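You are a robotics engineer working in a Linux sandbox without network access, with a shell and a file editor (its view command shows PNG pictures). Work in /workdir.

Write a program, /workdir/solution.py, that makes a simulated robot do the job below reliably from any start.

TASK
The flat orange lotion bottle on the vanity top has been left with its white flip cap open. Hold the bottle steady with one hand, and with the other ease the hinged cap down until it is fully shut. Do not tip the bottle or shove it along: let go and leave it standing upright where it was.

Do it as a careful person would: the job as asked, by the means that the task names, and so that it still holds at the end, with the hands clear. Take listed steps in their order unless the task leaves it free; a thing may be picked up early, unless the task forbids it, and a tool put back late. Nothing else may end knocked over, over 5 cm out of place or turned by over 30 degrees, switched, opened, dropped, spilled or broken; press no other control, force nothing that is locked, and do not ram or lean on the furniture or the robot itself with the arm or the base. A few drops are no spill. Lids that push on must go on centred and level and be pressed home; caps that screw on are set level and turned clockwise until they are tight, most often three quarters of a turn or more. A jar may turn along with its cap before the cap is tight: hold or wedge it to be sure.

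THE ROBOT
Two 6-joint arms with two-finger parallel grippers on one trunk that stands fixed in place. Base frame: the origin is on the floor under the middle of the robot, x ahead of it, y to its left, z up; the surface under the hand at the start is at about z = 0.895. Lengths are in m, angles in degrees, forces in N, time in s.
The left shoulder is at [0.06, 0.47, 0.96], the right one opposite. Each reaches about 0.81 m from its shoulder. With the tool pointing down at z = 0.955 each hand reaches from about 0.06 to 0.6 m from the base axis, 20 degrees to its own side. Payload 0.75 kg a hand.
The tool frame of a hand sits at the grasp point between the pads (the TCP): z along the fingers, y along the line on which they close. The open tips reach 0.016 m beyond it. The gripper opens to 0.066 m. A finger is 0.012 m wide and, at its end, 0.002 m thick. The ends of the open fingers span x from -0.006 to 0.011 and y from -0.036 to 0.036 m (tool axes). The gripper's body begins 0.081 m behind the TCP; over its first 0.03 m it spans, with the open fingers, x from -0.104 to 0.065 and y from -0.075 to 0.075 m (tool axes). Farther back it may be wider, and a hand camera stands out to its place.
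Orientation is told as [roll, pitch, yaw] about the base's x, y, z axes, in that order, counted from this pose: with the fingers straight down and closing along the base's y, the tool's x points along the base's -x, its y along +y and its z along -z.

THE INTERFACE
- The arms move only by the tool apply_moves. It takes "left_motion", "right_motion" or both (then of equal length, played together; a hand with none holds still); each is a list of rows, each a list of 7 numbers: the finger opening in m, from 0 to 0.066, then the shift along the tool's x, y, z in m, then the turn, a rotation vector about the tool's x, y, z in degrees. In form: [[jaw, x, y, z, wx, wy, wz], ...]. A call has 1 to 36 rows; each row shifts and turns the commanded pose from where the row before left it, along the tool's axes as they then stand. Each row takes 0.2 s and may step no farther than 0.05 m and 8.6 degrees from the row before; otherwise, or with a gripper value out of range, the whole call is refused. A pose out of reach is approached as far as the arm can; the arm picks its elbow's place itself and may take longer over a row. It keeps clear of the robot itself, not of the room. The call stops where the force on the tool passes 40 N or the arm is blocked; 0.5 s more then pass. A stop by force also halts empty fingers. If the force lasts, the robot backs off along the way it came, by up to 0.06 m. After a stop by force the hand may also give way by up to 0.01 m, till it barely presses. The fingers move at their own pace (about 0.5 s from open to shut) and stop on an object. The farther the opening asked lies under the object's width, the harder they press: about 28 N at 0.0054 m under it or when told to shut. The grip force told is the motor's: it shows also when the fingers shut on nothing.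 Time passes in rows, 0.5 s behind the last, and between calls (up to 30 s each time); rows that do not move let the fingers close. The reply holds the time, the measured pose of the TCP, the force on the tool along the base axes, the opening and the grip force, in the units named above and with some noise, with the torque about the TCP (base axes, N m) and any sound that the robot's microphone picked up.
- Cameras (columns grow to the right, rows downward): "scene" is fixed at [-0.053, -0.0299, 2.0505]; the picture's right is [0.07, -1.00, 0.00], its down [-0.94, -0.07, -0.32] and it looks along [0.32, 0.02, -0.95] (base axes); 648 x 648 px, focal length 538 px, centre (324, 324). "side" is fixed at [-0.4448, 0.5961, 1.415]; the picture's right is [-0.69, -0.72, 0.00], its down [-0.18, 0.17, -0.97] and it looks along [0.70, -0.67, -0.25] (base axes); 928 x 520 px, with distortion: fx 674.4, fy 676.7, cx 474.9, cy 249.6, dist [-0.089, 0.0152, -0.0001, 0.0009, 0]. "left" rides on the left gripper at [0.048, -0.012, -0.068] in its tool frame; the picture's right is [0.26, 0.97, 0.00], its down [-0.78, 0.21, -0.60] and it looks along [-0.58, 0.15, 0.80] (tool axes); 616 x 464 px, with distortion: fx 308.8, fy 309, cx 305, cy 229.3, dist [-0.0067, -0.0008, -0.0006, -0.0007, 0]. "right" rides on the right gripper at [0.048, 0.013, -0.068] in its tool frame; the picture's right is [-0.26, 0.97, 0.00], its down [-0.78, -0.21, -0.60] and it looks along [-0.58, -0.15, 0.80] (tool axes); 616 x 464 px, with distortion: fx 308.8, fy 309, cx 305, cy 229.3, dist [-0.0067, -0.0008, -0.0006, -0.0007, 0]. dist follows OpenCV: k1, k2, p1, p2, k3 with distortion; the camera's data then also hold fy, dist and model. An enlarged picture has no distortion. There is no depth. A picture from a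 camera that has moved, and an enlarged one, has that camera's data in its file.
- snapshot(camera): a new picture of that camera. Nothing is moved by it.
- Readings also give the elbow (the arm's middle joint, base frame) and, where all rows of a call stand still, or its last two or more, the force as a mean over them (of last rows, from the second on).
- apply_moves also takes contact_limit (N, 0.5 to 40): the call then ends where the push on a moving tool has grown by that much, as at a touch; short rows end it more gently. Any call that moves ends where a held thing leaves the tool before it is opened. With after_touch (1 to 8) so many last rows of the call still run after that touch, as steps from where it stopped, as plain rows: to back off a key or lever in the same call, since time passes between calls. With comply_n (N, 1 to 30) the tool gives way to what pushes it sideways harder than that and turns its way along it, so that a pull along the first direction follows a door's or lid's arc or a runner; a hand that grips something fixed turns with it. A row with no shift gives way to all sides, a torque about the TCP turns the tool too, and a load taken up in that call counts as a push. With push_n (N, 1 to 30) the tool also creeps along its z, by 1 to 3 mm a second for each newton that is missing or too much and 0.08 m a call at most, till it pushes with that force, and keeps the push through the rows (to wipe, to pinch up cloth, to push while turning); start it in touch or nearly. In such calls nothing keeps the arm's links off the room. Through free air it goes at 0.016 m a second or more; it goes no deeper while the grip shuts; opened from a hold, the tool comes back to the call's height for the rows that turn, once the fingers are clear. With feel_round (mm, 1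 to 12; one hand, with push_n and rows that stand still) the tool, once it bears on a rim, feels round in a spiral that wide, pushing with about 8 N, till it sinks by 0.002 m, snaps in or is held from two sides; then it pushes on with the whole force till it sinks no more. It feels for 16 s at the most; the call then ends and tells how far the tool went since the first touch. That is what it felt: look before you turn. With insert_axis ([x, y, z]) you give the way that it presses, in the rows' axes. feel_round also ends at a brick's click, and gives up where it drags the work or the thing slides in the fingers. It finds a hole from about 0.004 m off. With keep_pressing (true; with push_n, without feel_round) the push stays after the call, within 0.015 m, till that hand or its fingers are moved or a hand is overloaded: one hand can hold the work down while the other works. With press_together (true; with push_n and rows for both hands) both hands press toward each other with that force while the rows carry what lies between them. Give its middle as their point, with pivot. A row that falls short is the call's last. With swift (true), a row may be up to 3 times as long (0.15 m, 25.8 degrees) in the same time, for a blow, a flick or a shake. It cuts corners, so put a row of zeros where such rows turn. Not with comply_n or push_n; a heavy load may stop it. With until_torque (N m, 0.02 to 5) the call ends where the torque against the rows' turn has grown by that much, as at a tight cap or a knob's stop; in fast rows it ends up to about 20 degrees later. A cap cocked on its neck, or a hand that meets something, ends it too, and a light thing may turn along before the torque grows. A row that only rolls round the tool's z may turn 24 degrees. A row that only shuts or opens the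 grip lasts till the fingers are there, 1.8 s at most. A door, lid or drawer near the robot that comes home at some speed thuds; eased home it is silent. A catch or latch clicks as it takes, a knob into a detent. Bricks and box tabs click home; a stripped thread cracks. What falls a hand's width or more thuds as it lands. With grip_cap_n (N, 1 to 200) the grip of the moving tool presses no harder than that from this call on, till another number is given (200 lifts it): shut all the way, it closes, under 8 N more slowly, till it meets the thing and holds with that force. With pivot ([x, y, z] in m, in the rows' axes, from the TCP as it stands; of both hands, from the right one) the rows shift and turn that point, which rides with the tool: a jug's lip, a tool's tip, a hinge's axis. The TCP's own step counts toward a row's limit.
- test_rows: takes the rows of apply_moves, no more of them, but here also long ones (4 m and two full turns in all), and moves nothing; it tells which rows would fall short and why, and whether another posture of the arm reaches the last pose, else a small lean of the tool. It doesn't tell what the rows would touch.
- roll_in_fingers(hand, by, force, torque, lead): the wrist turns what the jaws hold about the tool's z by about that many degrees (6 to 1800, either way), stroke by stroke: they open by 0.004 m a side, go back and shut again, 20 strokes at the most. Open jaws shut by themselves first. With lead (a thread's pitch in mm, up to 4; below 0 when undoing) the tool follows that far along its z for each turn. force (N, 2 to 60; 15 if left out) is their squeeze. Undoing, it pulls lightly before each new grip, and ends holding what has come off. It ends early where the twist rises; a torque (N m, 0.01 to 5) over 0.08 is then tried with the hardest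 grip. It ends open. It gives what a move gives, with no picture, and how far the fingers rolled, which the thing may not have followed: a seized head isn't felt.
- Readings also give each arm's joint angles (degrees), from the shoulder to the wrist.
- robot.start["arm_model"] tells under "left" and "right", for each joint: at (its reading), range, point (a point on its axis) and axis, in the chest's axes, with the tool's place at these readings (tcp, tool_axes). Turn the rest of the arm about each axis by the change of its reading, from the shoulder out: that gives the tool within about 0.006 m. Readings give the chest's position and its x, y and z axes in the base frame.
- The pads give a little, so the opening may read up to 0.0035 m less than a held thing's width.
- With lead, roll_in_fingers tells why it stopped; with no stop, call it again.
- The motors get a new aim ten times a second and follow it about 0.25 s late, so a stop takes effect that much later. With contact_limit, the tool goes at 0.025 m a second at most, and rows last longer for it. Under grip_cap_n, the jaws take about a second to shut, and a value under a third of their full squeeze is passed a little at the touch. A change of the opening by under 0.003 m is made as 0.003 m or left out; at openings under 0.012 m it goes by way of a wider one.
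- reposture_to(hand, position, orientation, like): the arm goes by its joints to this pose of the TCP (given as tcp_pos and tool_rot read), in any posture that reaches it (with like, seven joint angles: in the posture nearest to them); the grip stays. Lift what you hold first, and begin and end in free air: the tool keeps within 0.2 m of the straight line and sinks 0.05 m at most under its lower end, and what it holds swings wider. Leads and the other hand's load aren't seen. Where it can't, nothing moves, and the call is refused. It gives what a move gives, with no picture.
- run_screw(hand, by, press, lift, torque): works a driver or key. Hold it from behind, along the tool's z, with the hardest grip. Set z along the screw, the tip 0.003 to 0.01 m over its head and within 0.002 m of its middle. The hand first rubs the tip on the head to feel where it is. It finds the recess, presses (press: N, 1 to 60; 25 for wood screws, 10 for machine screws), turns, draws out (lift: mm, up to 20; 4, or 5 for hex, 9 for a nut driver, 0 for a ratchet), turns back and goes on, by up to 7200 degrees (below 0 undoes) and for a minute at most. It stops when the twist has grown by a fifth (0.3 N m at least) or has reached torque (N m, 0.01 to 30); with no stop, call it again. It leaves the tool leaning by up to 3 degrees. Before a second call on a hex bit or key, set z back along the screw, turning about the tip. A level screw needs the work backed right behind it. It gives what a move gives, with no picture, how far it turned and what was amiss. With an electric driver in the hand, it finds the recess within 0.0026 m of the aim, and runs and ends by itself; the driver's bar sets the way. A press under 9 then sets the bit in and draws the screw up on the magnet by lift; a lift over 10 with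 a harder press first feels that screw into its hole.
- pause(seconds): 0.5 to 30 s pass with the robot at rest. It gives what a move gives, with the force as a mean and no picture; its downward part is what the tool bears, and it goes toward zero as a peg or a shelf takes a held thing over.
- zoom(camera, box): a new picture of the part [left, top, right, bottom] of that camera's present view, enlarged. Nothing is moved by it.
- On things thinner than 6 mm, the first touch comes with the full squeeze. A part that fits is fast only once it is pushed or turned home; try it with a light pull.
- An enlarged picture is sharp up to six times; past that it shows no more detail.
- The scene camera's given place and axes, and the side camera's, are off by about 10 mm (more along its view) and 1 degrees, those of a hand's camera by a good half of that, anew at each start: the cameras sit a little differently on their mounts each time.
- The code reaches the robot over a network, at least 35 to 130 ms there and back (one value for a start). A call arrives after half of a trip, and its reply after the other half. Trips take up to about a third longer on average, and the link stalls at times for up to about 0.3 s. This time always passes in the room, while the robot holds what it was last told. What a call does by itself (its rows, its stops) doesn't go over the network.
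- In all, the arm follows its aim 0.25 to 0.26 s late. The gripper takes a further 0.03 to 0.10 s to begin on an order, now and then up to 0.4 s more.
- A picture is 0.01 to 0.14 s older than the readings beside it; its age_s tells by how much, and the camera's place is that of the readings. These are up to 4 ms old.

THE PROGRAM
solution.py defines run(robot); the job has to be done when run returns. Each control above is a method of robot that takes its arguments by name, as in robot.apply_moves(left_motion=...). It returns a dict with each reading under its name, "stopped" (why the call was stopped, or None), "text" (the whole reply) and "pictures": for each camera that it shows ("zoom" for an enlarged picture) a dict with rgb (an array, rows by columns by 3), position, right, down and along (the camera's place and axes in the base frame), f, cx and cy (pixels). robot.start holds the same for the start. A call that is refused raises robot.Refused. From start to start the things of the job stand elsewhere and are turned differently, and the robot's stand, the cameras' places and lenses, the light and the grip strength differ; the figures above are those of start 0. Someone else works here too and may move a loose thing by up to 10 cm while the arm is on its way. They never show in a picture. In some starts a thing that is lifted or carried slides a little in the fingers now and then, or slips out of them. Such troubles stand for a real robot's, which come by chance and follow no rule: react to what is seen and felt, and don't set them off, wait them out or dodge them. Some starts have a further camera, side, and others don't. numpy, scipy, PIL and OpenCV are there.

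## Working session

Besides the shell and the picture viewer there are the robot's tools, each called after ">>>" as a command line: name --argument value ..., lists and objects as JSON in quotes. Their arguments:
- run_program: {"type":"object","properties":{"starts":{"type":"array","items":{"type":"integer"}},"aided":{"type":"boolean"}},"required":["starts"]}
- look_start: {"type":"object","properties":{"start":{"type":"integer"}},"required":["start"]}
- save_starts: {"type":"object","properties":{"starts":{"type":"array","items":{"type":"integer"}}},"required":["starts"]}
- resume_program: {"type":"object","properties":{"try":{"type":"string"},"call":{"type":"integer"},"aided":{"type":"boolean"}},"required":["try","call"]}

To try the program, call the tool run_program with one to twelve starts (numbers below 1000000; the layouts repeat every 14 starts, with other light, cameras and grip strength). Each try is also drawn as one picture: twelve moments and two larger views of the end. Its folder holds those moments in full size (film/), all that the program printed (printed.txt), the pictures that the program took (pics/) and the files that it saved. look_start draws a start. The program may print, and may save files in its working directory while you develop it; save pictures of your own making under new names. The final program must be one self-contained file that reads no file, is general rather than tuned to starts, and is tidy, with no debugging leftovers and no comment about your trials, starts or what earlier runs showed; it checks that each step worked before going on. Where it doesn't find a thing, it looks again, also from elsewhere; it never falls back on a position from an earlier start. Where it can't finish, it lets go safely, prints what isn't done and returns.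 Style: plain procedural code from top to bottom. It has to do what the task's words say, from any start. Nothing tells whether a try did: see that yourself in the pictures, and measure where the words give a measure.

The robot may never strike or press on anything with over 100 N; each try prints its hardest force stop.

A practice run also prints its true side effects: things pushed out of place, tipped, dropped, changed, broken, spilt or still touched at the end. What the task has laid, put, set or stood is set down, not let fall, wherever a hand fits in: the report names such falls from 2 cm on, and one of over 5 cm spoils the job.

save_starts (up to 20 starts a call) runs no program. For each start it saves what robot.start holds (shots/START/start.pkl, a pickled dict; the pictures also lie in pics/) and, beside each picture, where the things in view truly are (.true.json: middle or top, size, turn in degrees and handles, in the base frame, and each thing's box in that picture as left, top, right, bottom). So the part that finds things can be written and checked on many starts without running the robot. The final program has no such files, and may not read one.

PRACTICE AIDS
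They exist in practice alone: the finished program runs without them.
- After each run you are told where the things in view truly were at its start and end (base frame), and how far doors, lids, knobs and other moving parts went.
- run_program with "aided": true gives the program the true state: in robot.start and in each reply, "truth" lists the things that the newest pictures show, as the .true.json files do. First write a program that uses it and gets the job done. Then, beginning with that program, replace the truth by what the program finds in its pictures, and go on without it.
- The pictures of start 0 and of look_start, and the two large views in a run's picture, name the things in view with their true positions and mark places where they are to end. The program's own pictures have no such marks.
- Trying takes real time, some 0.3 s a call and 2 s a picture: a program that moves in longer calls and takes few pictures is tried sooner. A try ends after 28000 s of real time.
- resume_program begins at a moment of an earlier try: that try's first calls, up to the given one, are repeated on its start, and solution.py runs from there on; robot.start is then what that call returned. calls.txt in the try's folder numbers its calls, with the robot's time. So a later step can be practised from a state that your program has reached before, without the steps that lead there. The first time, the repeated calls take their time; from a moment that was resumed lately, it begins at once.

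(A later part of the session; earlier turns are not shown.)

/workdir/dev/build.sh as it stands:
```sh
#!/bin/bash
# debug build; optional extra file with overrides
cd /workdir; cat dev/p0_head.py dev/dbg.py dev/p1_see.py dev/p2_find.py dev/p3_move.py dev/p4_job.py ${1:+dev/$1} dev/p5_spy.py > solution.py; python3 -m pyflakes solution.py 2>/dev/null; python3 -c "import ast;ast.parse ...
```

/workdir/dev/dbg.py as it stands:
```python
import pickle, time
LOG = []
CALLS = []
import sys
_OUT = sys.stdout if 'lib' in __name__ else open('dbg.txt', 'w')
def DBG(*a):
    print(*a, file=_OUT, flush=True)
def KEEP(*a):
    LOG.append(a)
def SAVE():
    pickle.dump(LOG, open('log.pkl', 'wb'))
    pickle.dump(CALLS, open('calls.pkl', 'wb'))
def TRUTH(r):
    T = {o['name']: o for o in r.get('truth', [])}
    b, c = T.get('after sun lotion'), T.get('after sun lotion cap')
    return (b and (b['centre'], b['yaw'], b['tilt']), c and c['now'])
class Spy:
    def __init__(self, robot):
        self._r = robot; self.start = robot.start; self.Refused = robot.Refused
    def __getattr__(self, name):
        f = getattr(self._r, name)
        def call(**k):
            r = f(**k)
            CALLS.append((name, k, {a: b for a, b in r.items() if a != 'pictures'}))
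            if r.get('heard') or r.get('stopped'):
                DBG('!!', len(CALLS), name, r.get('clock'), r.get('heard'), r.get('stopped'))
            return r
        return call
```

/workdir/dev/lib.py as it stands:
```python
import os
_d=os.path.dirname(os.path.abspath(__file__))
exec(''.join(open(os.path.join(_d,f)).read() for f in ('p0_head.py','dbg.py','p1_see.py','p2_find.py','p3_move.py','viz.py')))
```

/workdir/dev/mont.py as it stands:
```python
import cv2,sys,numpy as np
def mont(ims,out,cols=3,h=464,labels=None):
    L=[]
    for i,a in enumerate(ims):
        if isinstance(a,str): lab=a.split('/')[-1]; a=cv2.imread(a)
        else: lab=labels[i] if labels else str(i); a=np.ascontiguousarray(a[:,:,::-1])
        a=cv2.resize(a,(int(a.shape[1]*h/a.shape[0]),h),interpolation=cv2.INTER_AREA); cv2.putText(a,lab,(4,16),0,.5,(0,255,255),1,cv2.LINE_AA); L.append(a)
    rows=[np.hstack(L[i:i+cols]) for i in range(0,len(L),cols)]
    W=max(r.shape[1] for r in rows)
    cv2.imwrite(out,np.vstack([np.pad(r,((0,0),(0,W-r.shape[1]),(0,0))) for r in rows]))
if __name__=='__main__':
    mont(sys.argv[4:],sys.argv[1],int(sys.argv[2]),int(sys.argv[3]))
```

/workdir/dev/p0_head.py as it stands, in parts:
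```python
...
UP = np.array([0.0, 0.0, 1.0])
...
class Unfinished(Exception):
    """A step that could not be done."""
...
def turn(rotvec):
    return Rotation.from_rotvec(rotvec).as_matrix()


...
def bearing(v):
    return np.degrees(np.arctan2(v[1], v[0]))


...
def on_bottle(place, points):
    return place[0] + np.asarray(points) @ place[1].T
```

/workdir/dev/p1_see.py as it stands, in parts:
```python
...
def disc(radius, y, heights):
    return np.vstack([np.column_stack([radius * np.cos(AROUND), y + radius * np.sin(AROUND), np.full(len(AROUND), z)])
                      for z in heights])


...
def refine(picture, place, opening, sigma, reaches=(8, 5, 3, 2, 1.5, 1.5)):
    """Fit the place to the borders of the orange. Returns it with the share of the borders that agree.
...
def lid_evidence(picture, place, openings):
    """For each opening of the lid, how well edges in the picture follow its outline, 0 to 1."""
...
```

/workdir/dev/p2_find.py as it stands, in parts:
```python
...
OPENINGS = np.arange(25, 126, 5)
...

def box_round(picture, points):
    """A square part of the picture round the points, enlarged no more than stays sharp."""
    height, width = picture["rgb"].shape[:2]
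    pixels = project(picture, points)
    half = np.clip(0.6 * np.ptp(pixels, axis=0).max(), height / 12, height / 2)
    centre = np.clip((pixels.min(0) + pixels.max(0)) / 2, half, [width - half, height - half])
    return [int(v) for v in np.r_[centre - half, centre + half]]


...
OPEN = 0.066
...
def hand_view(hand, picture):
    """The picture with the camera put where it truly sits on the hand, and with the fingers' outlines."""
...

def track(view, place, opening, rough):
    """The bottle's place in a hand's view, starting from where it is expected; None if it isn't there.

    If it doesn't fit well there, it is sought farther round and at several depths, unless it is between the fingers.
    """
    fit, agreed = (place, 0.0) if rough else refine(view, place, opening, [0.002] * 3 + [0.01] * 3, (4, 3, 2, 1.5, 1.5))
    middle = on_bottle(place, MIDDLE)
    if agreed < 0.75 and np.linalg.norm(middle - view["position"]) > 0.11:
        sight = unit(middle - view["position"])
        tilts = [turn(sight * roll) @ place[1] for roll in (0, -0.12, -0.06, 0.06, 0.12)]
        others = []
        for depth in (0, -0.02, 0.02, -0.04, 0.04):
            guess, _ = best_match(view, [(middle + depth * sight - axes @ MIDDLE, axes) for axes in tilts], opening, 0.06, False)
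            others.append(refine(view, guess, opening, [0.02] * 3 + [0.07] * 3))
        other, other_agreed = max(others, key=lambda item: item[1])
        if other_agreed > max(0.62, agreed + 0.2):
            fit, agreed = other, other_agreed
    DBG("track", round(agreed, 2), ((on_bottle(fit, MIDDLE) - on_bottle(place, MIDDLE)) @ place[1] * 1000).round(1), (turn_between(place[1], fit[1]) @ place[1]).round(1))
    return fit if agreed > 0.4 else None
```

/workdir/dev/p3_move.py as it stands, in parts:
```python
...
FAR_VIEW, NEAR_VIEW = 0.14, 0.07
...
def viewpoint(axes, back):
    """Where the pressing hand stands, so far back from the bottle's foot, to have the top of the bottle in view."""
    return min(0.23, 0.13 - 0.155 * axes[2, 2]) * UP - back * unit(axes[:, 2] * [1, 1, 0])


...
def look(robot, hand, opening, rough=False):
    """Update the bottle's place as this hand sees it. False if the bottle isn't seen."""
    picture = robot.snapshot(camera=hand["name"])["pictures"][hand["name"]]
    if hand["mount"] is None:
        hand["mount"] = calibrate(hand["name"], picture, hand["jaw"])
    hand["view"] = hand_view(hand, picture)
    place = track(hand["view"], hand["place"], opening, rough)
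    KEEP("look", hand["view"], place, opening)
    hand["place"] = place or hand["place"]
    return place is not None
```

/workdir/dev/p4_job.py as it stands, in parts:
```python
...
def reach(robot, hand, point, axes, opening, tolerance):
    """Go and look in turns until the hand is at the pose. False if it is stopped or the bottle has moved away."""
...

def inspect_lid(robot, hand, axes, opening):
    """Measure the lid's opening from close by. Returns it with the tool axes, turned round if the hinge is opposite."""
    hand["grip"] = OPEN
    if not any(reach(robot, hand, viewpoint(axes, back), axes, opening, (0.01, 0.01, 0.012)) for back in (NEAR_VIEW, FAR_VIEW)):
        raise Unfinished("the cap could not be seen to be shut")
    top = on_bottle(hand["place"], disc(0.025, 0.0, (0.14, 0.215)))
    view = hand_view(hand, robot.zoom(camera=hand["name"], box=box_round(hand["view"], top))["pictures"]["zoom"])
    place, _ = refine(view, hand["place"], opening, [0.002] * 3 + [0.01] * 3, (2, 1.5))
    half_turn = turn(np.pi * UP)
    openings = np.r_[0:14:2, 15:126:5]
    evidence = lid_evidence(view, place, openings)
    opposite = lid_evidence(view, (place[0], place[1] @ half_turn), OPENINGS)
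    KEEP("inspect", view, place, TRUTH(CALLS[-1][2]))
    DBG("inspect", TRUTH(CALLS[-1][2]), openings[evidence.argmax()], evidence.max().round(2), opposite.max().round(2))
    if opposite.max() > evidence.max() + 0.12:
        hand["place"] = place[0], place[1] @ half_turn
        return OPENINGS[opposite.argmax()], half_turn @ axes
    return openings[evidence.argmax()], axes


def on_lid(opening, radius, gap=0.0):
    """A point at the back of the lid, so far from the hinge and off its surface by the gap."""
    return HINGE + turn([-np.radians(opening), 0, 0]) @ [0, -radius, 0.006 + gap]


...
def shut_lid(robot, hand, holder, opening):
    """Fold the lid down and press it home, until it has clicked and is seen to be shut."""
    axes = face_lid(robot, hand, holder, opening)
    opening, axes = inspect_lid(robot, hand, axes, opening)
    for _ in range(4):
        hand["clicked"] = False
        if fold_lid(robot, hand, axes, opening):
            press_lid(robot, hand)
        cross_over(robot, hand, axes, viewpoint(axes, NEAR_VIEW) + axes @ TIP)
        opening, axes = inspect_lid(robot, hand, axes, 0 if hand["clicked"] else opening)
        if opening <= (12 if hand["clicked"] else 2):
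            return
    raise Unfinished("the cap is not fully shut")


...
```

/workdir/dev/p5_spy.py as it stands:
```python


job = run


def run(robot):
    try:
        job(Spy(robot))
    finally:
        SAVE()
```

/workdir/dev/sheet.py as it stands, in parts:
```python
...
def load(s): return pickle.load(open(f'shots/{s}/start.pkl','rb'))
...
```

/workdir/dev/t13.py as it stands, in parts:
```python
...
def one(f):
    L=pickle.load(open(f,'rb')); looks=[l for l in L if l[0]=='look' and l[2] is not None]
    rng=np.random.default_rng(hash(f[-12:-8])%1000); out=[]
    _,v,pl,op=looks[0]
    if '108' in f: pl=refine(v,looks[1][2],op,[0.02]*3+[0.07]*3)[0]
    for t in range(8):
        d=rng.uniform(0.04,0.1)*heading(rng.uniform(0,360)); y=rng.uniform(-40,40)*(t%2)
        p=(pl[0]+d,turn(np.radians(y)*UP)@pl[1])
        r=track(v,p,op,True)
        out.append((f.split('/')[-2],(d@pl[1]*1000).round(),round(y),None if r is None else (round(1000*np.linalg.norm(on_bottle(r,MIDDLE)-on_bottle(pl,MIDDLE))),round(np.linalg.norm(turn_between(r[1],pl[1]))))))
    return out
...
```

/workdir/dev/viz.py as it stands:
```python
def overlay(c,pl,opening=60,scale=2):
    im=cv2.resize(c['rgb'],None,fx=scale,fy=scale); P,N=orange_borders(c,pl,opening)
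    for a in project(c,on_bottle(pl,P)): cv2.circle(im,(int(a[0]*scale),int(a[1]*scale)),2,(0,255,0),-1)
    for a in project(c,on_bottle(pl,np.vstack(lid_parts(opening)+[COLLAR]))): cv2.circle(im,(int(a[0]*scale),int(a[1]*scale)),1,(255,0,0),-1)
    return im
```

View /workdir/dev/m.png

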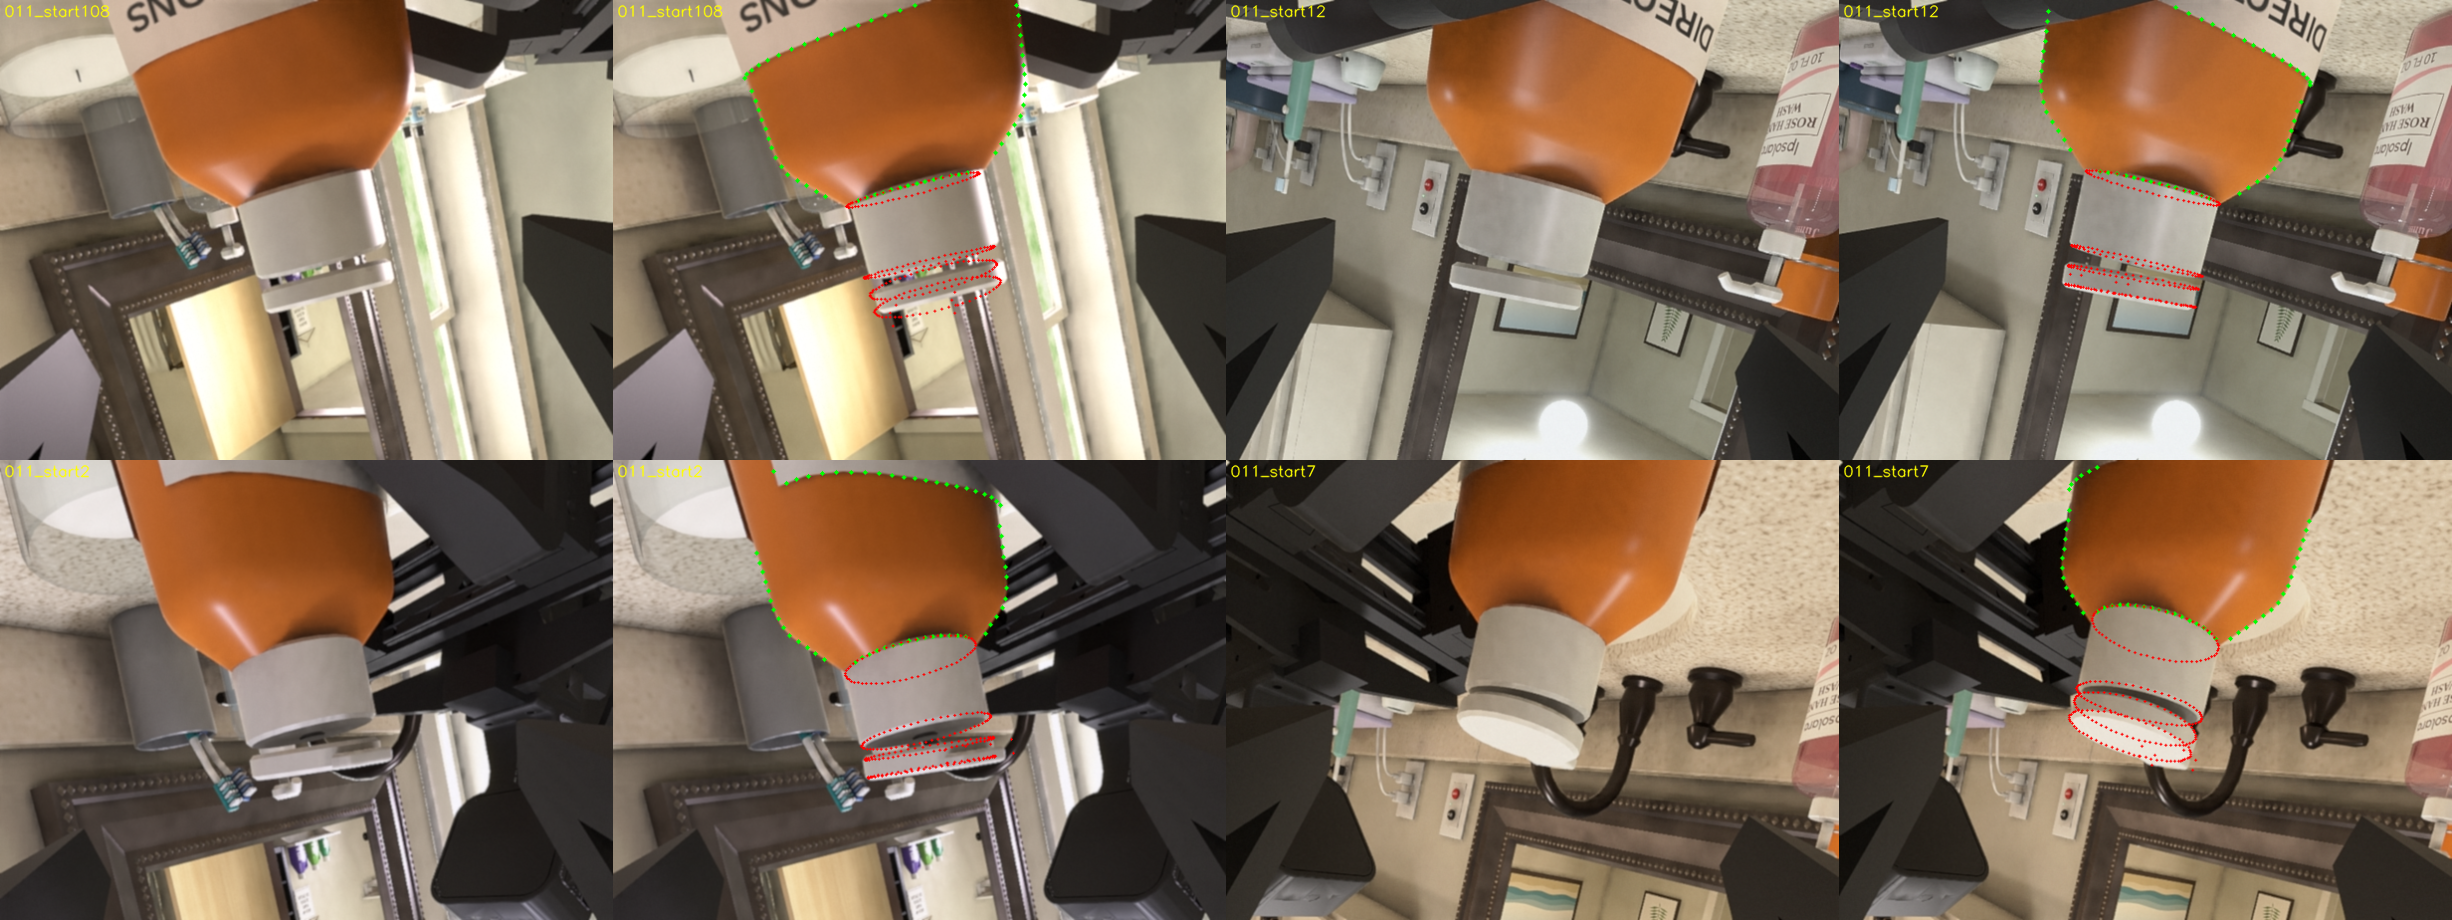

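```bash
cd /workdir/dev; cat > t15.py <<'EOF'
from lib import *
from mont import mont
import glob
H=turn(np.pi*UP)
ims=[]
openings=np.r_[0:14:2, 15:126:5]
for f in sorted(glob.glob('/workdir/runs/01*/log.pkl')+glob.glob('/workdir/runs/00[89]*/log.pkl')):
    L=[l for l in pickle.load(open(f,'rb')) if l[0]=='inspect']
    out=[]
    for k,(_,v,pl,tr) in enumerate(L):
        o=[]
        for ax in (pl[1],pl[1]@H):
            p,a=refine(v,(pl[0],ax),60 if k==0 else 0,[0.003]*3+[0.02]*3,(3,2,1.5))
            e=lid_evidence(v,p,openings); o.append(f'{a:.2f}/{e.max():.2f}@{openings[e.argmax()]:<3d}')
            if '011_start108' in f and k==0: ims.append(overlay(v,p,60,2))
        out.append(' '.join(o))
    print(f.split('/')[-2].ljust(13),' | '.join(out))
mont(ims,'m.png',2,700)
EOF
python3 t15.py
```

```text
008_start10   1.00/0.86@60  0.99/0.49@55  | 1.00/0.82@0   1.00/0.63@0  
008_start12   1.00/0.79@60  0.99/0.26@55  | 1.00/0.72@0   0.99/0.57@2  
008_start13   0.97/0.81@60  0.97/0.56@60  | 0.96/0.89@2   0.96/0.68@0  
008_start3    0.97/0.76@60  0.94/0.29@50  | 0.99/0.86@2   0.96/0.63@2  
008_start6    0.98/0.74@65  0.98/0.31@0   | 0.96/0.80@2   0.98/0.62@0  
008_start8    0.96/0.76@60  0.95/0.39@2   | 0.98/0.77@2   0.98/0.83@0  
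008_start9    1.00/0.80@60  1.00/0.49@55  | 1.00/0.79@0   1.00/0.60@0  
009_start19   1.00/0.76@65  0.98/0.31@90  | 1.00/0.71@0   1.00/0.78@0  
009_start22   0.84/0.68@60  0.83/0.34@0   | 0.86/0.76@0   0.86/0.81@0  
009_start25   0.95/0.66@55  0.97/0.28@90  | 0.93/0.78@0   0.93/0.81@0  
009_start28   0.98/0.75@60  0.97/0.29@100 | 0.97/0.73@2   0.97/0.55@0  
009_start29   0.98/0.73@60  0.94/0.35@6   | 0.96/0.86@2   0.96/0.81@0  
009_start30   1.00/0.78@60  0.97/0.36@6   | 0.98/0.82@0   0.96/0.75@0  
009_start32   0.87/0.86@60  0.85/0.39@60  | 0.89/0.81@2   0.89/0.68@2  
009_start35   0.95/0.78@60  0.98/0.28@110 | 0.97/0.78@0   0.98/0.59@2  
010_start100  0.97/0.68@60  0.96/0.33@100 | 0.97/0.78@2   0.98/0.76@2  
010_start101  0.97/0.75@60  0.94/0.26@40  | 0.96/0.82@2   0.94/0.74@0  
010_start102  0.89/0.81@60  0.87/0.35@60  | 0.91/0.73@0   0.89/0.66@8  
010_start103  1.00/0.79@65  0.98/0.27@100 | 1.00/0.76@0   0.98/0.79@0  
010_start104  0.94/0.80@60  0.94/0.35@100 | 0.96/0.81@2   0.96/0.71@0  
010_start105  0.97/0.77@60  0.97/0.27@110 | 0.97/0.76@0   0.98/0.53@0  
010_start106  0.87/0.78@60  0.85/0.37@4   | 0.95/0.81@2   0.92/0.81@6  
010_start107  1.00/0.77@60  1.00/0.46@60  | 0.99/0.76@0   0.99/0.63@2  
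010_start108  
010_start109  0.96/0.76@55  0.98/0.33@55  | 0.95/0.83@0   0.97/0.85@0  
010_start110  0.98/0.79@60  0.97/0.35@0   | 0.98/0.87@0   0.97/0.84@0  
010_start111  0.97/0.82@60  0.97/0.58@60  | 1.00/0.79@2   1.00/0.71@0  
011_start108  0.89/0.34@0   0.89/0.51@4   | 0.86/0.55@0   0.88/0.78@6  
011_start12   0.84/0.30@55  0.83/0.82@60  | 0.85/0.83@6   0.93/0.66@2   | 0.86/0.86@0   0.86/0.75@0  
011_start2    0.95/0.39@6   0.95/0.62@60  | 0.98/0.75@8   0.97/0.68@0   | 0.98/0.77@2   0.97/0.76@0  
011_start7    0.97/0.27@6   0.97/0.81@60  | 0.96/0.82@8   0.98/0.42@20  | 0.94/0.81@0   0.96/0.70@2  
```

View /workdir/dev/m.png

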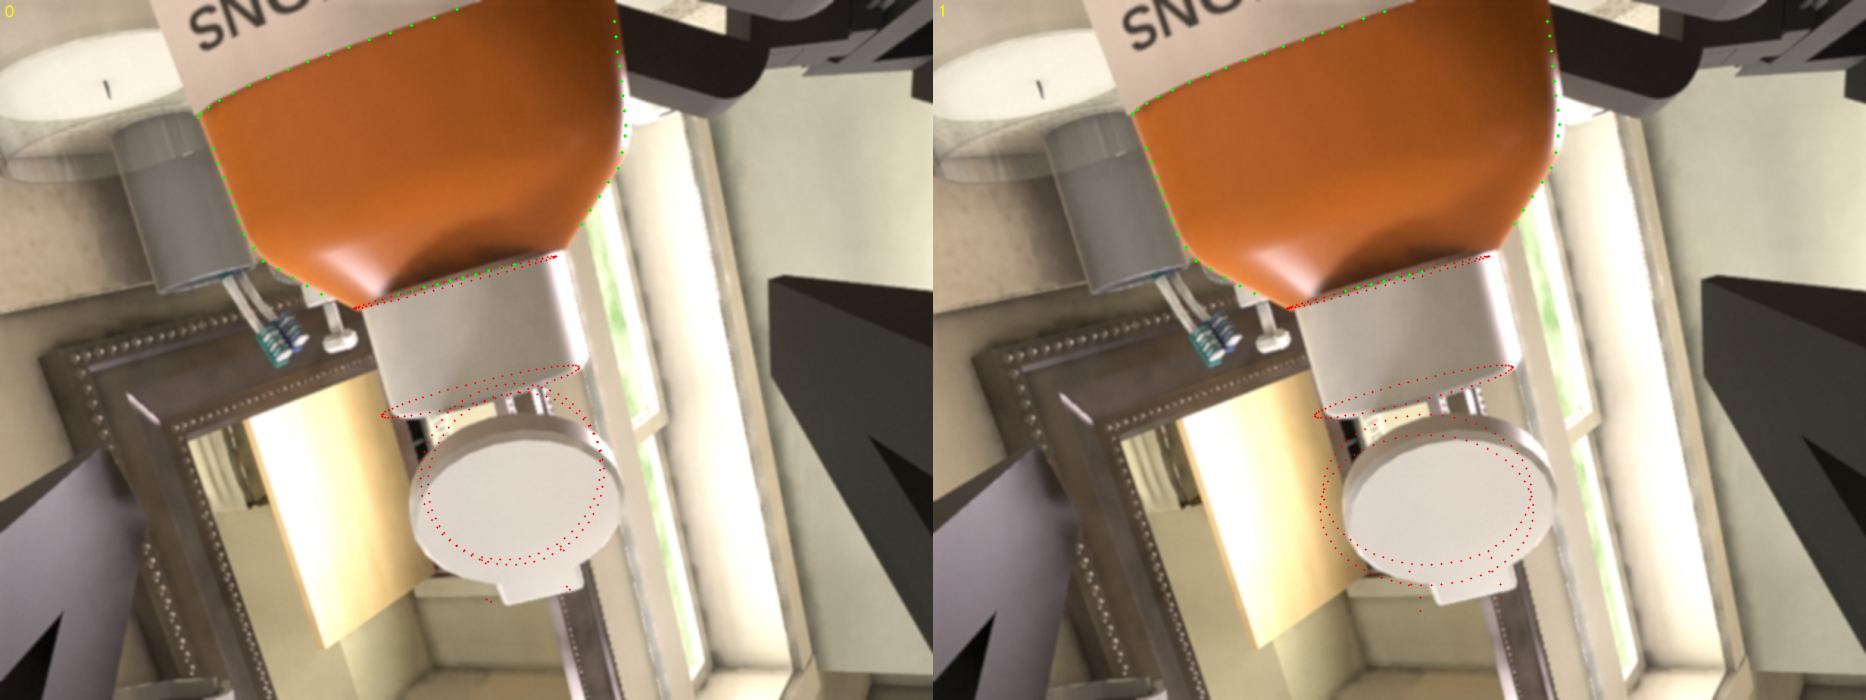

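```bash
cd /workdir/dev; sed -i 's/\[0.003\]\*3+\[0.02\]\*3,(3,2,1.5)/[0.01]*3+[0.03,0.03,0.15],(5,3,2,1.5,1.5)/' t15.py; sed -i 's/o.append(f.{a:.2f}\/{e.max():.2f}@{openings\[e.argmax()\]:<3d}.)/o.append(f"{a:.2f}\/{e.max():.2f}@{openings[e.argmax()]:<3d}y{turn_between(ax,p[1])[2]:+.0f}")/' t15.py; python3 t15.py
```

```text
008_start10   1.00/0.86@60 y+0 0.99/0.50@55 y+0 | 1.00/0.82@0  y+0 1.00/0.63@0  y+0
008_start12   1.00/0.79@60 y+1 0.99/0.26@55 y+1 | 1.00/0.72@0  y+0 0.99/0.57@2  y+0
008_start13   0.99/0.81@60 y+0 0.97/0.56@60 y+0 | 0.96/0.89@2  y+0 0.96/0.68@0  y+0
008_start3    0.97/0.76@60 y-0 0.94/0.29@50 y-0 | 0.99/0.85@2  y-0 0.97/0.63@2  y-0
008_start6    0.98/0.74@65 y+0 0.98/0.31@0  y-0 | 0.96/0.80@2  y-0 0.98/0.62@0  y-0
008_start8    0.96/0.76@60 y+1 0.95/0.34@2  y+2 | 0.98/0.77@2  y+1 0.98/0.84@0  y+1
008_start9    1.00/0.80@60 y+0 1.00/0.49@55 y+0 | 1.00/0.79@0  y+0 1.00/0.60@0  y+0
009_start19   1.00/0.76@65 y-0 1.00/0.31@95 y+3 | 1.00/0.71@0  y+0 1.00/0.78@4  y+0
009_start22   0.82/0.69@60 y+1 0.83/0.37@0  y-0 | 0.86/0.76@0  y+1 0.86/0.80@0  y+1
009_start25   0.97/0.64@55 y-2 0.98/0.27@90 y-2 | 0.91/0.78@0  y-1 0.93/0.81@0  y-1
009_start28   0.98/0.75@60 y+0 0.97/0.29@100y+1 | 0.97/0.73@2  y+0 0.97/0.55@0  y+0
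009_start29   0.97/0.72@60 y+0 0.94/0.34@6  y-0 | 0.94/0.86@2  y+0 0.96/0.81@0  y+0
009_start30   1.00/0.78@60 y-1 0.97/0.36@6  y-1 | 0.98/0.81@0  y-1 0.96/0.74@0  y-1
009_start32   0.88/0.86@60 y+0 0.85/0.38@60 y+0 | 0.89/0.80@2  y-0 0.89/0.66@2  y-0
009_start35   0.97/0.78@60 y+0 0.98/0.28@110y+0 | 0.97/0.78@0  y+0 0.98/0.59@2  y+0
010_start100  0.95/0.67@60 y-1 0.95/0.35@90 y-1 | 0.97/0.78@2  y-0 0.97/0.75@2  y-0
010_start101  0.99/0.75@60 y-0 0.96/0.26@40 y-0 | 0.96/0.82@2  y-0 0.94/0.74@0  y-0
010_start102  0.89/0.82@60 y-1 0.88/0.35@60 y-1 | 0.90/0.73@0  y-1 0.88/0.65@8  y-1
010_start103  1.00/0.79@65 y-0 0.98/0.28@105y+3 | 1.00/0.76@0  y-0 1.00/0.79@0  y+3
010_start104  0.94/0.80@60 y-0 0.94/0.36@100y-1 | 0.96/0.79@2  y-1 0.96/0.70@0  y-1
010_start105  0.97/0.77@60 y+0 0.97/0.27@110y+0 | 0.97/0.75@0  y+0 0.98/0.53@0  y+0
010_start106  0.91/0.79@60 y-1 0.84/0.38@4  y-0 | 0.88/0.82@2  y-2 0.90/0.82@0  y-2
010_start107  1.00/0.77@60 y+0 1.00/0.46@60 y+0 | 0.99/0.76@0  y+0 0.99/0.63@2  y+0
010_start108  
010_start109  0.96/0.75@55 y-2 0.98/0.34@55 y-2 | 0.95/0.84@0  y-2 0.97/0.85@0  y-2
010_start110  0.98/0.79@60 y-2 0.96/0.34@0  y-2 | 0.98/0.87@2  y-2 0.97/0.85@0  y-2
010_start111  0.97/0.82@60 y+0 0.97/0.58@60 y+0 | 1.00/0.79@0  y+0 1.00/0.70@0  y+0
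011_start108  0.91/0.33@0  y+3 0.89/0.48@4  y+2 | 0.85/0.62@0  y-4 0.85/0.84@8  y-4
011_start12   0.84/0.33@0  y+2 0.84/0.81@60 y+2 | 0.92/0.82@6  y+2 0.93/0.68@2  y+2 | 0.86/0.83@2  y+0 0.86/0.76@0  y+0
011_start2    0.97/0.39@6  y-2 0.97/0.61@60 y-2 | 0.98/0.75@8  y-1 0.97/0.68@0  y-1 | 0.98/0.77@2  y-0 0.97/0.76@0  y-0
011_start7    0.97/0.26@95 y-1 0.97/0.81@60 y-1 | 0.96/0.82@8  y-0 0.98/0.44@20 y-0 | 0.94/0.82@0  y-1 0.94/0.69@2  y-1
```

```bash
cd /workdir/dev; grep -E "track|reach" ../runs/011_start108/dbg.txt; cat > t16.py <<'EOF'
from lib import *
import glob,time
openings=np.r_[0:14:2, 15:126:5]
for f in sorted(glob.glob('/workdir/runs/011*/log.pkl')+glob.glob('/workdir/runs/010_start10[26]/log.pkl')):
    L=[l for l in pickle.load(open(f,'rb')) if l[0]=='inspect']
    for k,(_,v,pl,tr) in enumerate(L):
        o=[]; t0=time.process_time()
        for s in (-15,-10,-5,0,5,10,15,165,170,175,180,185,190,195):
            e=lid_evidence(v,(pl[0],pl[1]@turn(np.radians(s)*UP)),openings); o.append(f"{e.max():.2f}@{openings[e.argmax()]:<3d}")
        print(f.split('/')[-2].ljust(13),' '.join(o),round(time.process_time()-t0,1))
EOF
python3 t16.py
```

```text
track 1.0 [  9.1 -22.1  -3.5] [ 0.3 -3.5  5.7]
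track 0.87 [-7.9  3.2  1.1] [ 0.7  0.9 -0.6]
reach left [-3.1  2.3 11.3] [-0.1  0.   0. ] [-6.2 14.6  1.5]
track 0.87 [-3.5 -1.  -0.6] [ 0.2  0.7 -0.5]
reach left [-3.2  0.8 -0.4] [ 0.3  0.9 -0.6] [-9.  12.9  1.3]
track 0.79 [-0.4 -0.6 -0.9] [-0.2  0.8 -0.1]
reach left [-0.3 -0.2 -0.8] [ 0.2  0.7 -0.3] [-10.2  12.6   2.2]
track 0.64 [ 0.9 -0.5  0.5] [-0.1  0.4 -0.2]
reach left [-0.7  0.4  0.2] [-0.5  0.2 -0. ] [-12.3  16.1   0.7]
track 0.7 [ 7.8 -2.9  1.8] [ 4.6  3.2 -1.5]
track 0.74 [-2.1 -4.  -0.6] [-0.5 -0.2 -0.1]
reach right [-2.   0.2  6.6] [ 0.2 -0.1 -0.1] [-10.8 -10.1   1.1]
track 0.69 [-0.5 -1.3  0.1] [-0.7 -0.3 -0.1]
reach right [  0.2   5.4 -18.5] [-2.5  0.4  0.2] [ 1.8 -1.   5.9]
track 0.76 [0.9 0.4 0.2] [-0.5  0.3 -0.3]
reach right [-0.3  6.5 -0. ] [-0.7  0.7 -0.2] [ 0.8 -0.5  2.9]
track 0.94 [-1.2  0.7 -2. ] [ 0.3  0.3 -0.6]
010_start102  0.38@115 0.51@65  0.73@65  0.77@60  0.67@60  0.54@60  0.45@60  0.47@70  0.50@65  0.47@65  0.34@4   0.34@4   0.33@4   0.31@4   0.6
010_start102  0.69@2   0.69@2   0.69@2   0.74@0   0.70@2   0.68@0   0.71@2   0.68@8   0.67@8   0.67@8   0.66@8   0.65@8   0.63@10  0.59@10  0.6
010_start106  0.60@85  0.61@85  0.73@80  0.80@60  0.77@60  0.64@55  0.56@45  0.31@55  0.30@2   0.28@2   0.29@2   0.30@4   0.30@2   0.34@4   0.5
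010_start106  0.77@2   0.78@2   0.79@2   0.76@2   0.74@2   0.72@2   0.71@2   0.80@6   0.81@6   0.80@2   0.80@0   0.80@2   0.79@2   0.76@2   0.5
011_start108  0.35@0   0.36@0   0.36@0   0.37@0   0.39@0   0.43@0   0.44@0   0.60@60  0.52@55  0.47@0   0.48@0   0.47@0   0.47@0   0.49@10  0.5
011_start108  0.59@0   0.59@0   0.59@0   0.58@0   0.61@0   0.63@0   0.60@0   0.78@6   0.78@6   0.77@4   0.77@4   0.76@4   0.76@4   0.73@4   0.5
011_start12   0.29@8   0.28@8   0.34@120 0.31@55  0.33@55  0.33@55  0.34@60  0.57@60  0.60@60  0.58@60  0.77@60  0.77@60  0.65@60  0.56@60  0.5
011_start12   0.76@6   0.79@6   0.81@6   0.83@6   0.83@6   0.83@6   0.84@6   0.58@2   0.59@2   0.60@0   0.62@2   0.68@0   0.68@2   0.67@0   0.5
011_start12   0.76@4   0.80@0   0.81@2   0.84@0   0.84@0   0.83@4   0.84@2   0.70@0   0.70@0   0.72@0   0.73@0   0.80@0   0.81@0   0.80@0   0.5
011_start2    0.42@95  0.35@100 0.32@100 0.31@95  0.29@6   0.30@4   0.31@6   0.55@55  0.61@55  0.62@55  0.61@65  0.56@55  0.54@55  0.57@100 0.5
011_start2    0.72@8   0.73@8   0.74@8   0.75@8   0.81@8   0.82@8   0.80@8   0.64@2   0.64@0   0.66@0   0.67@0   0.71@0   0.71@2   0.71@2   0.5
011_start2    0.73@0   0.76@2   0.77@0   0.76@2   0.79@2   0.79@2   0.79@0   0.73@0   0.72@0   0.76@0   0.75@0   0.79@0   0.81@0   0.83@0   0.5
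011_start7    0.25@4   0.24@4   0.24@100 0.26@95  0.29@6   0.25@125 0.24@100 0.63@60  0.69@60  0.76@60  0.79@60  0.55@60  0.62@60  0.56@60  0.6
011_start7    0.80@6   0.82@6   0.86@6   0.82@8   0.79@8   0.78@8   0.75@8   0.46@20  0.46@20  0.45@20  0.42@20  0.39@20  0.36@8   0.37@8   0.5
011_start7    0.82@0   0.83@0   0.84@0   0.81@0   0.78@0   0.76@0   0.75@0   0.81@2   0.74@0   0.72@2   0.71@2   0.71@2   0.71@2   0.69@2   0.5
```

```bash
cd /workdir/dev; cat > t17.py <<'EOF'
from lib import *
import glob,re
for f in sorted(glob.glob('/workdir/runs/010*/log.pkl')+glob.glob('/workdir/runs/00[89]*/log.pkl')):
    L=[l for l in pickle.load(open(f,'rb')) if l[0]=='inspect']
    if not L: continue
    _,v,pl,tr=L[0]
    S=range(-12,13,2)
    e=[lid_evidence(v,(pl[0],pl[1]@turn(np.radians(s)*UP)),[60])[0] for s in S]
    T=[l for l in open(f.replace('log.pkl','dbg.txt')) if l.startswith(('track','presser'))]
    k=[i for i,l in enumerate(T) if l.startswith('presser')][0]
    print(f.split('/')[-2].ljust(13),S[int(np.argmax(e))],round(max(e),2),'| holder',T[0].strip()[6:],'| presser',T[k+1].strip()[6:])
EOF
python3 t17.py
```

```text
008_start10   -2 0.86 | holder 0.89 [ 3.  -5.2 -6.1] [-0.5 -0.4 -0.3] | presser 0.8 [-2.3  1.7  3.3] [-1.7 -1.9 -2.1]
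008_start12   4 0.8 | holder 0.87 [-14.5 -13.9   6. ] [ 4.4 -1.2 -3.3] | presser 0.87 [-0.5  2.8 14. ] [-3.2  1.7  0.7]
008_start13   -2 0.82 | holder 0.9 [-15.2  -8.4   5.8] [ 5.  -1.8 -4.2] | presser 0.77 [-3.7 19.7  3.9] [1.8 0.1 4.6]
008_start3    0 0.77 | holder 0.99 [ 12.    5.3 -11.3] [ 1.5 -0.3 -1.8] | presser 0.89 [-1.9 11.2  1.7] [-0.   2.8 -0.5]
008_start6    -4 0.76 | holder 0.99 [ 7.1 17.4 11.3] [ 0.9 -2.4  3.3] | presser 0.97 [  9.1 -11.7   0.4] [ 0.9 -0.1 -3.5]
008_start8    2 0.7 | holder 0.95 [ 13.6 -17.1   5.6] [-2.7 -3.5  0.4] | presser 0.93 [-10.4   2.3  -2.6] [-0.4 -3.9  0.6]
008_start9    -2 0.84 | holder 1.0 [15.6 -0.3 -7. ] [1.9 0.  3.9] | presser 0.76 [ 5.1 14.8 -4.4] [ 0.6  2.2 -1.9]
009_start19   0 0.76 | holder 0.93 [ -4.9 -16.5 -20.9] [ 5.   2.7 -2.2] | presser 0.98 [-3.1 15.6 -0.9] [0.2 1.6 3. ]
009_start22   2 0.64 | holder 0.87 [10.7 30.5  1. ] [-2.9  0.3 -0.2] | presser 0.86 [-10.3   2.6  -3.3] [ 0.4 -4.   0.3]
009_start25   -2 0.59 | holder 0.9 [ 2.6 11.8 -3.5] [-0.1  0.4 -0.8] | presser 0.86 [-13.8  -9.9  12.6] [ 4.6 -2.7  4.3]
009_start28   2 0.77 | holder 0.95 [ -3.1 -51.7  -7. ] [2.8 0.  2.7] | presser 0.87 [5.3 2.5 3.5] [-1.7 -3.5 -2.5]
009_start29   4 0.74 | holder 0.79 [-21.   -5.7  -3.6] [-2.8  0.2 -2.5] | presser 0.98 [-0.5  3.8  3. ] [ 0.1 -4.   1.6]
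009_start30   -2 0.76 | holder 0.95 [ -7.1 -38.9 -11.3] [ 0.6  0.2 -3.8] | presser 0.98 [-7.7 15.7  8.1] [0.7 5.  2.5]
009_start32   0 0.87 | holder 0.96 [-12.6 -20.7  -2.9] [1.1 0.3 1.8] | presser 0.73 [ 0.6 14.3 11.8] [-3.4 -0.1 -1.5]
009_start35   -2 0.79 | holder 0.87 [ 25.5 -12.2  -3.2] [-3.   2.9 -1.9] | presser 0.97 [-5.6  0.7  5.7] [-1.   2.2 -0.3]
010_start100  -2 0.69 | holder 0.95 [ -1.3 -32.3 -13. ] [ 0.7  1.1 -2.6] | presser 0.98 [-7.1 14.2  8.1] [-1.1  4.6  2.3]
010_start101  2 0.76 | holder 0.97 [ 18.7  -2.3 -12.3] [ 1.2  1.  -1.8] | presser 0.98 [-2.4  9.6  1.5] [-0.9  3.  -0.4]
010_start102  -2 0.78 | holder 0.99 [-8.3  1.4 -2.1] [1.1 0.3 1.9] | presser 0.7 [ 0.9 11.  11.3] [ 0.4 -0.3  0.5]
010_start103  -2 0.8 | holder 0.97 [  8.4  -7.6 -18.3] [ 5.1  1.  -1.9] | presser 0.96 [-2.7 13.1 -1. ] [-0.3  1.3  3.3]
010_start104  -4 0.78 | holder 0.99 [ 5.8 30.  11.1] [ 1.1 -3.1  3.1] | presser 0.97 [  6.5 -12.7  -0.5] [ 1.9  0.2 -2.7]
010_start105  0 0.76 | holder 0.88 [21.4 -0.1 -3.8] [-3.2  2.9 -2.4] | presser 0.91 [-8.5 -1.8  4.6] [-2.3  2.9  0.5]
010_start106  2 0.81 | holder 0.94 [-9.6 25.4  6. ] [-2.4 -2.1  1.5] | presser 0.85 [-19.6  -0.7  -2.4] [ 0.9 -4.   0.6]
010_start107  -2 0.79 | holder 0.95 [ -2.  -25.3  -7.7] [1.9 1.1 2.5] | presser 0.71 [ 4.7 11.6 -5.5] [ 0.1  1.9 -2.2]
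010_start109  0 0.71 | holder 0.9 [ 5.1 11.2 -3.3] [-0.3  0.4 -0.2] | presser 0.81 [-13.4  -9.4  12.3] [ 3.3 -2.8  4.4]
010_start110  0 0.8 | holder 0.9 [-7.3 -6.1  6.5] [ 4.2 -2.6 -1.9] | presser 0.81 [ 7.7  5.2 13.4] [-4.   1.2  3.6]
010_start111  -2 0.82 | holder 0.97 [  4.6 -11.    7.6] [ 4.6 -2.6 -4.7] | presser 0.74 [-2.2 19.1  3.9] [ 1.  -0.3  4. ]
```

```bash
cd /workdir/dev && python3 - <<'EOF'
s=open('p2_find.py').read()
s=s.replace('for axes in tilts], opening, 0.06, False)','for axes in tilts], opening, 0.08, False)').replace('max(0.62, agreed + 0.2)','max(0.58, agreed + 0.2)')
a=s.index('def box_round(')
s=s[:a]+'''def read_lid(picture, place):
    """How clearly a close picture shows the lid (0 to 1), its opening, and the turn of the bottle that suits it best."""
    readings = []
    for spin in (0, -6, 6, -12, 12, 168, 174, 180, 186, 192):
        openings = OPENINGS if spin else np.r_[0:14:2, 15:126:5]
        evidence = lid_evidence(picture, (place[0], place[1] @ turn(np.radians(spin) * UP)), openings)
        readings.append((evidence.max() - (0.05 if spin else 0), openings[evidence.argmax()], spin))
    clarity, opening, spin = max(readings)
    DBG("inspect", TRUTH(CALLS[-1][2]), opening, round(clarity, 2), spin)
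    return clarity, opening, turn(np.radians(spin) * UP)


'''+s[a:]
open('p2_find.py','w').write(s)
s=open('p4_job.py').read()
a=s.index('def inspect_lid('); b=s.index('def on_lid(')
s=s[:a]+'''def inspect_lid(robot, hand, axes, opening):
    """Measure the lid's opening from close by; the expected one stands if the lid can't be made out.

    The lid also tells which way the bottle faces, so the tool axes in the bottle's frame are returned with it.
    """
    hand["grip"] = OPEN
    if not any(reach(robot, hand, viewpoint(axes, back), axes, opening, (0.01, 0.01, 0.012)) for back in (NEAR_VIEW, FAR_VIEW)):
        raise Unfinished("the cap could not be seen to be shut")
    box = box_round(hand["view"], on_bottle(hand["place"], disc(0.025, 0.0, (0.14, 0.215))))
    view = hand_view(hand, robot.zoom(camera=hand["name"], box=box)["pictures"]["zoom"])
    place, _ = refine(view, hand["place"], opening, [0.002] * 3 + [0.01] * 3, (2, 1.5))
    KEEP("inspect", view, place, TRUTH(CALLS[-1][2]))
    clarity, measured, spin = read_lid(view, place)
    if clarity < 0.5:
        return opening, axes
    hand["place"] = hand["place"][0], hand["place"][1] @ spin
    return measured, spin.T @ axes


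'''+s[b:]
s=s.replace('''    """Fold the lid down and press it home, until it has clicked and is seen to be shut."""''','''    """Fold the lid down and press it home, until it has clicked and is seen to be down.

    Without a click, the lid is pressed at least twice and has to be seen lying quite flat.
    """''')
s=s.replace('''    for _ in range(4):
        hand["clicked"] = False''','''    for attempt in range(4):
        hand["clicked"] = False''')
s=s.replace('''        if opening <= (12 if hand["clicked"] else 2):
''','''        if (hand["clicked"] and opening <= 12) or (attempt > 0 and opening <= 2):
''')
open('p4_job.py','w').write(s)
EOF
OMP_NUM_THREADS=1 OPENBLAS_NUM_THREADS=1 timeout 500 python3 t13.py
cat > x2.py <<'EOF'


# experiment: both fixed cameras blind
_search = search_with
def search_with(robot, camera):
    if camera in ("scene", "side"):
        return None
    found = _search(robot, camera)
    DBG("search", camera, found and found[0][0].round(3), found and bearing(found[0][1][:, 0]))
    return found
EOF
./build.sh x2.py
```

```text
248 none 51 good 172
008_start10 [  8. -92.  -1.] -31 (9, 32)
008_start13 [-33. -51.   5.] 0 (33, 17)
008_start13 [ 36. -31.   2.] 31 (19, 28)
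008_start13 [-56.  59.  -4.] 31 (32, 32)
008_start13 [-41. -50.   6.] 0 (33, 17)
008_start13 [-66.  71.  -4.] 19 (10, 14)
008_start3 [-14. -58.   2.] 22 (5, 10)
009_start22 [ 46. -58.  -3.] 32 (21, 33)
009_start25 [ 58. -42.   0.] -14 (11, 13)
009_start32 [-11.  54.  -1.] 26 (10, 14)
009_start32 [ 34. -65.   1.] -3 (64, 11)
009_start35 [-74. -66.  -7.] -33 (97, 28)
009_start35 [-83. -35.  -6.] 8 (85, 12)
010_start100 [ 98. -16.   2.] 21 (54, 20)
010_start103 [21. 35. -3.] -34 (91, 33)
010_start106 [ 67. -41.  -4.] 27 (13, 23)
010_start106 [-35.  91.   5.] 36 (36, 33)
010_start106 [ 68. -49.  -5.] 25 (13, 23)
010_start107 [-47.  31.  -2.] 34 (15, 21)
010_start108 [-79.  10.   3.] 0 (49, 3)
010_start108 [-16. -72.   0.] 0 (49, 3)
010_start108 [  3. -85.  -0.] -23 (46, 31)
010_start111 [-35.  85.  -6.] -36 (45, 25)
011_start2 [ 88. -33.  -2.] -30 (54, 24)
011_start7 [25. 36. -2.] -34 (7, 6)
```

```bash
cd /workdir/dev && python3 - <<'EOF'
s=open('p2_find.py').read()
s=s.replace('def track(view, place, opening, rough):','def track(view, place, opening, rough, least):').replace('max(0.58, agreed + 0.2)','max(least, agreed + 0.2)')
s=s.replace('''    If it doesn't fit well there, it is sought farther round and at several depths, unless it is between the fingers.
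''','''    If it doesn't fit well there, it is sought farther round and at several depths, unless it is between the fingers.
    Such a find counts only if the share of its borders that agree is over least.
''')
open('p2_find.py','w').write(s)
s=open('p3_move.py').read()
s=s.replace('''    place = track(hand["view"], hand["place"], opening, rough)
''','''    partly_hidden = hand["role"] == "press"
    place = track(hand["view"], hand["place"], opening, rough, 0.58 if partly_hidden else 0.72)
''')
open('p3_move.py','w').write(s)
EOF
sed -i 's/track(v,p,op,True)/track(v,p,op,True,0.72)/; s/hash(f\[-12:-8\])%1000/sum(map(ord,f))/' t13.py; OMP_NUM_THREADS=1 OPENBLAS_NUM_THREADS=1 timeout 500 python3 t13.py; ./build.sh x2.py
```

```text
248 none 58 good 188
010_start100 [65. 47.  1.] -29 (71, 33)
011_start7 [-24.  79.  -4.] 7 (7, 5)
```

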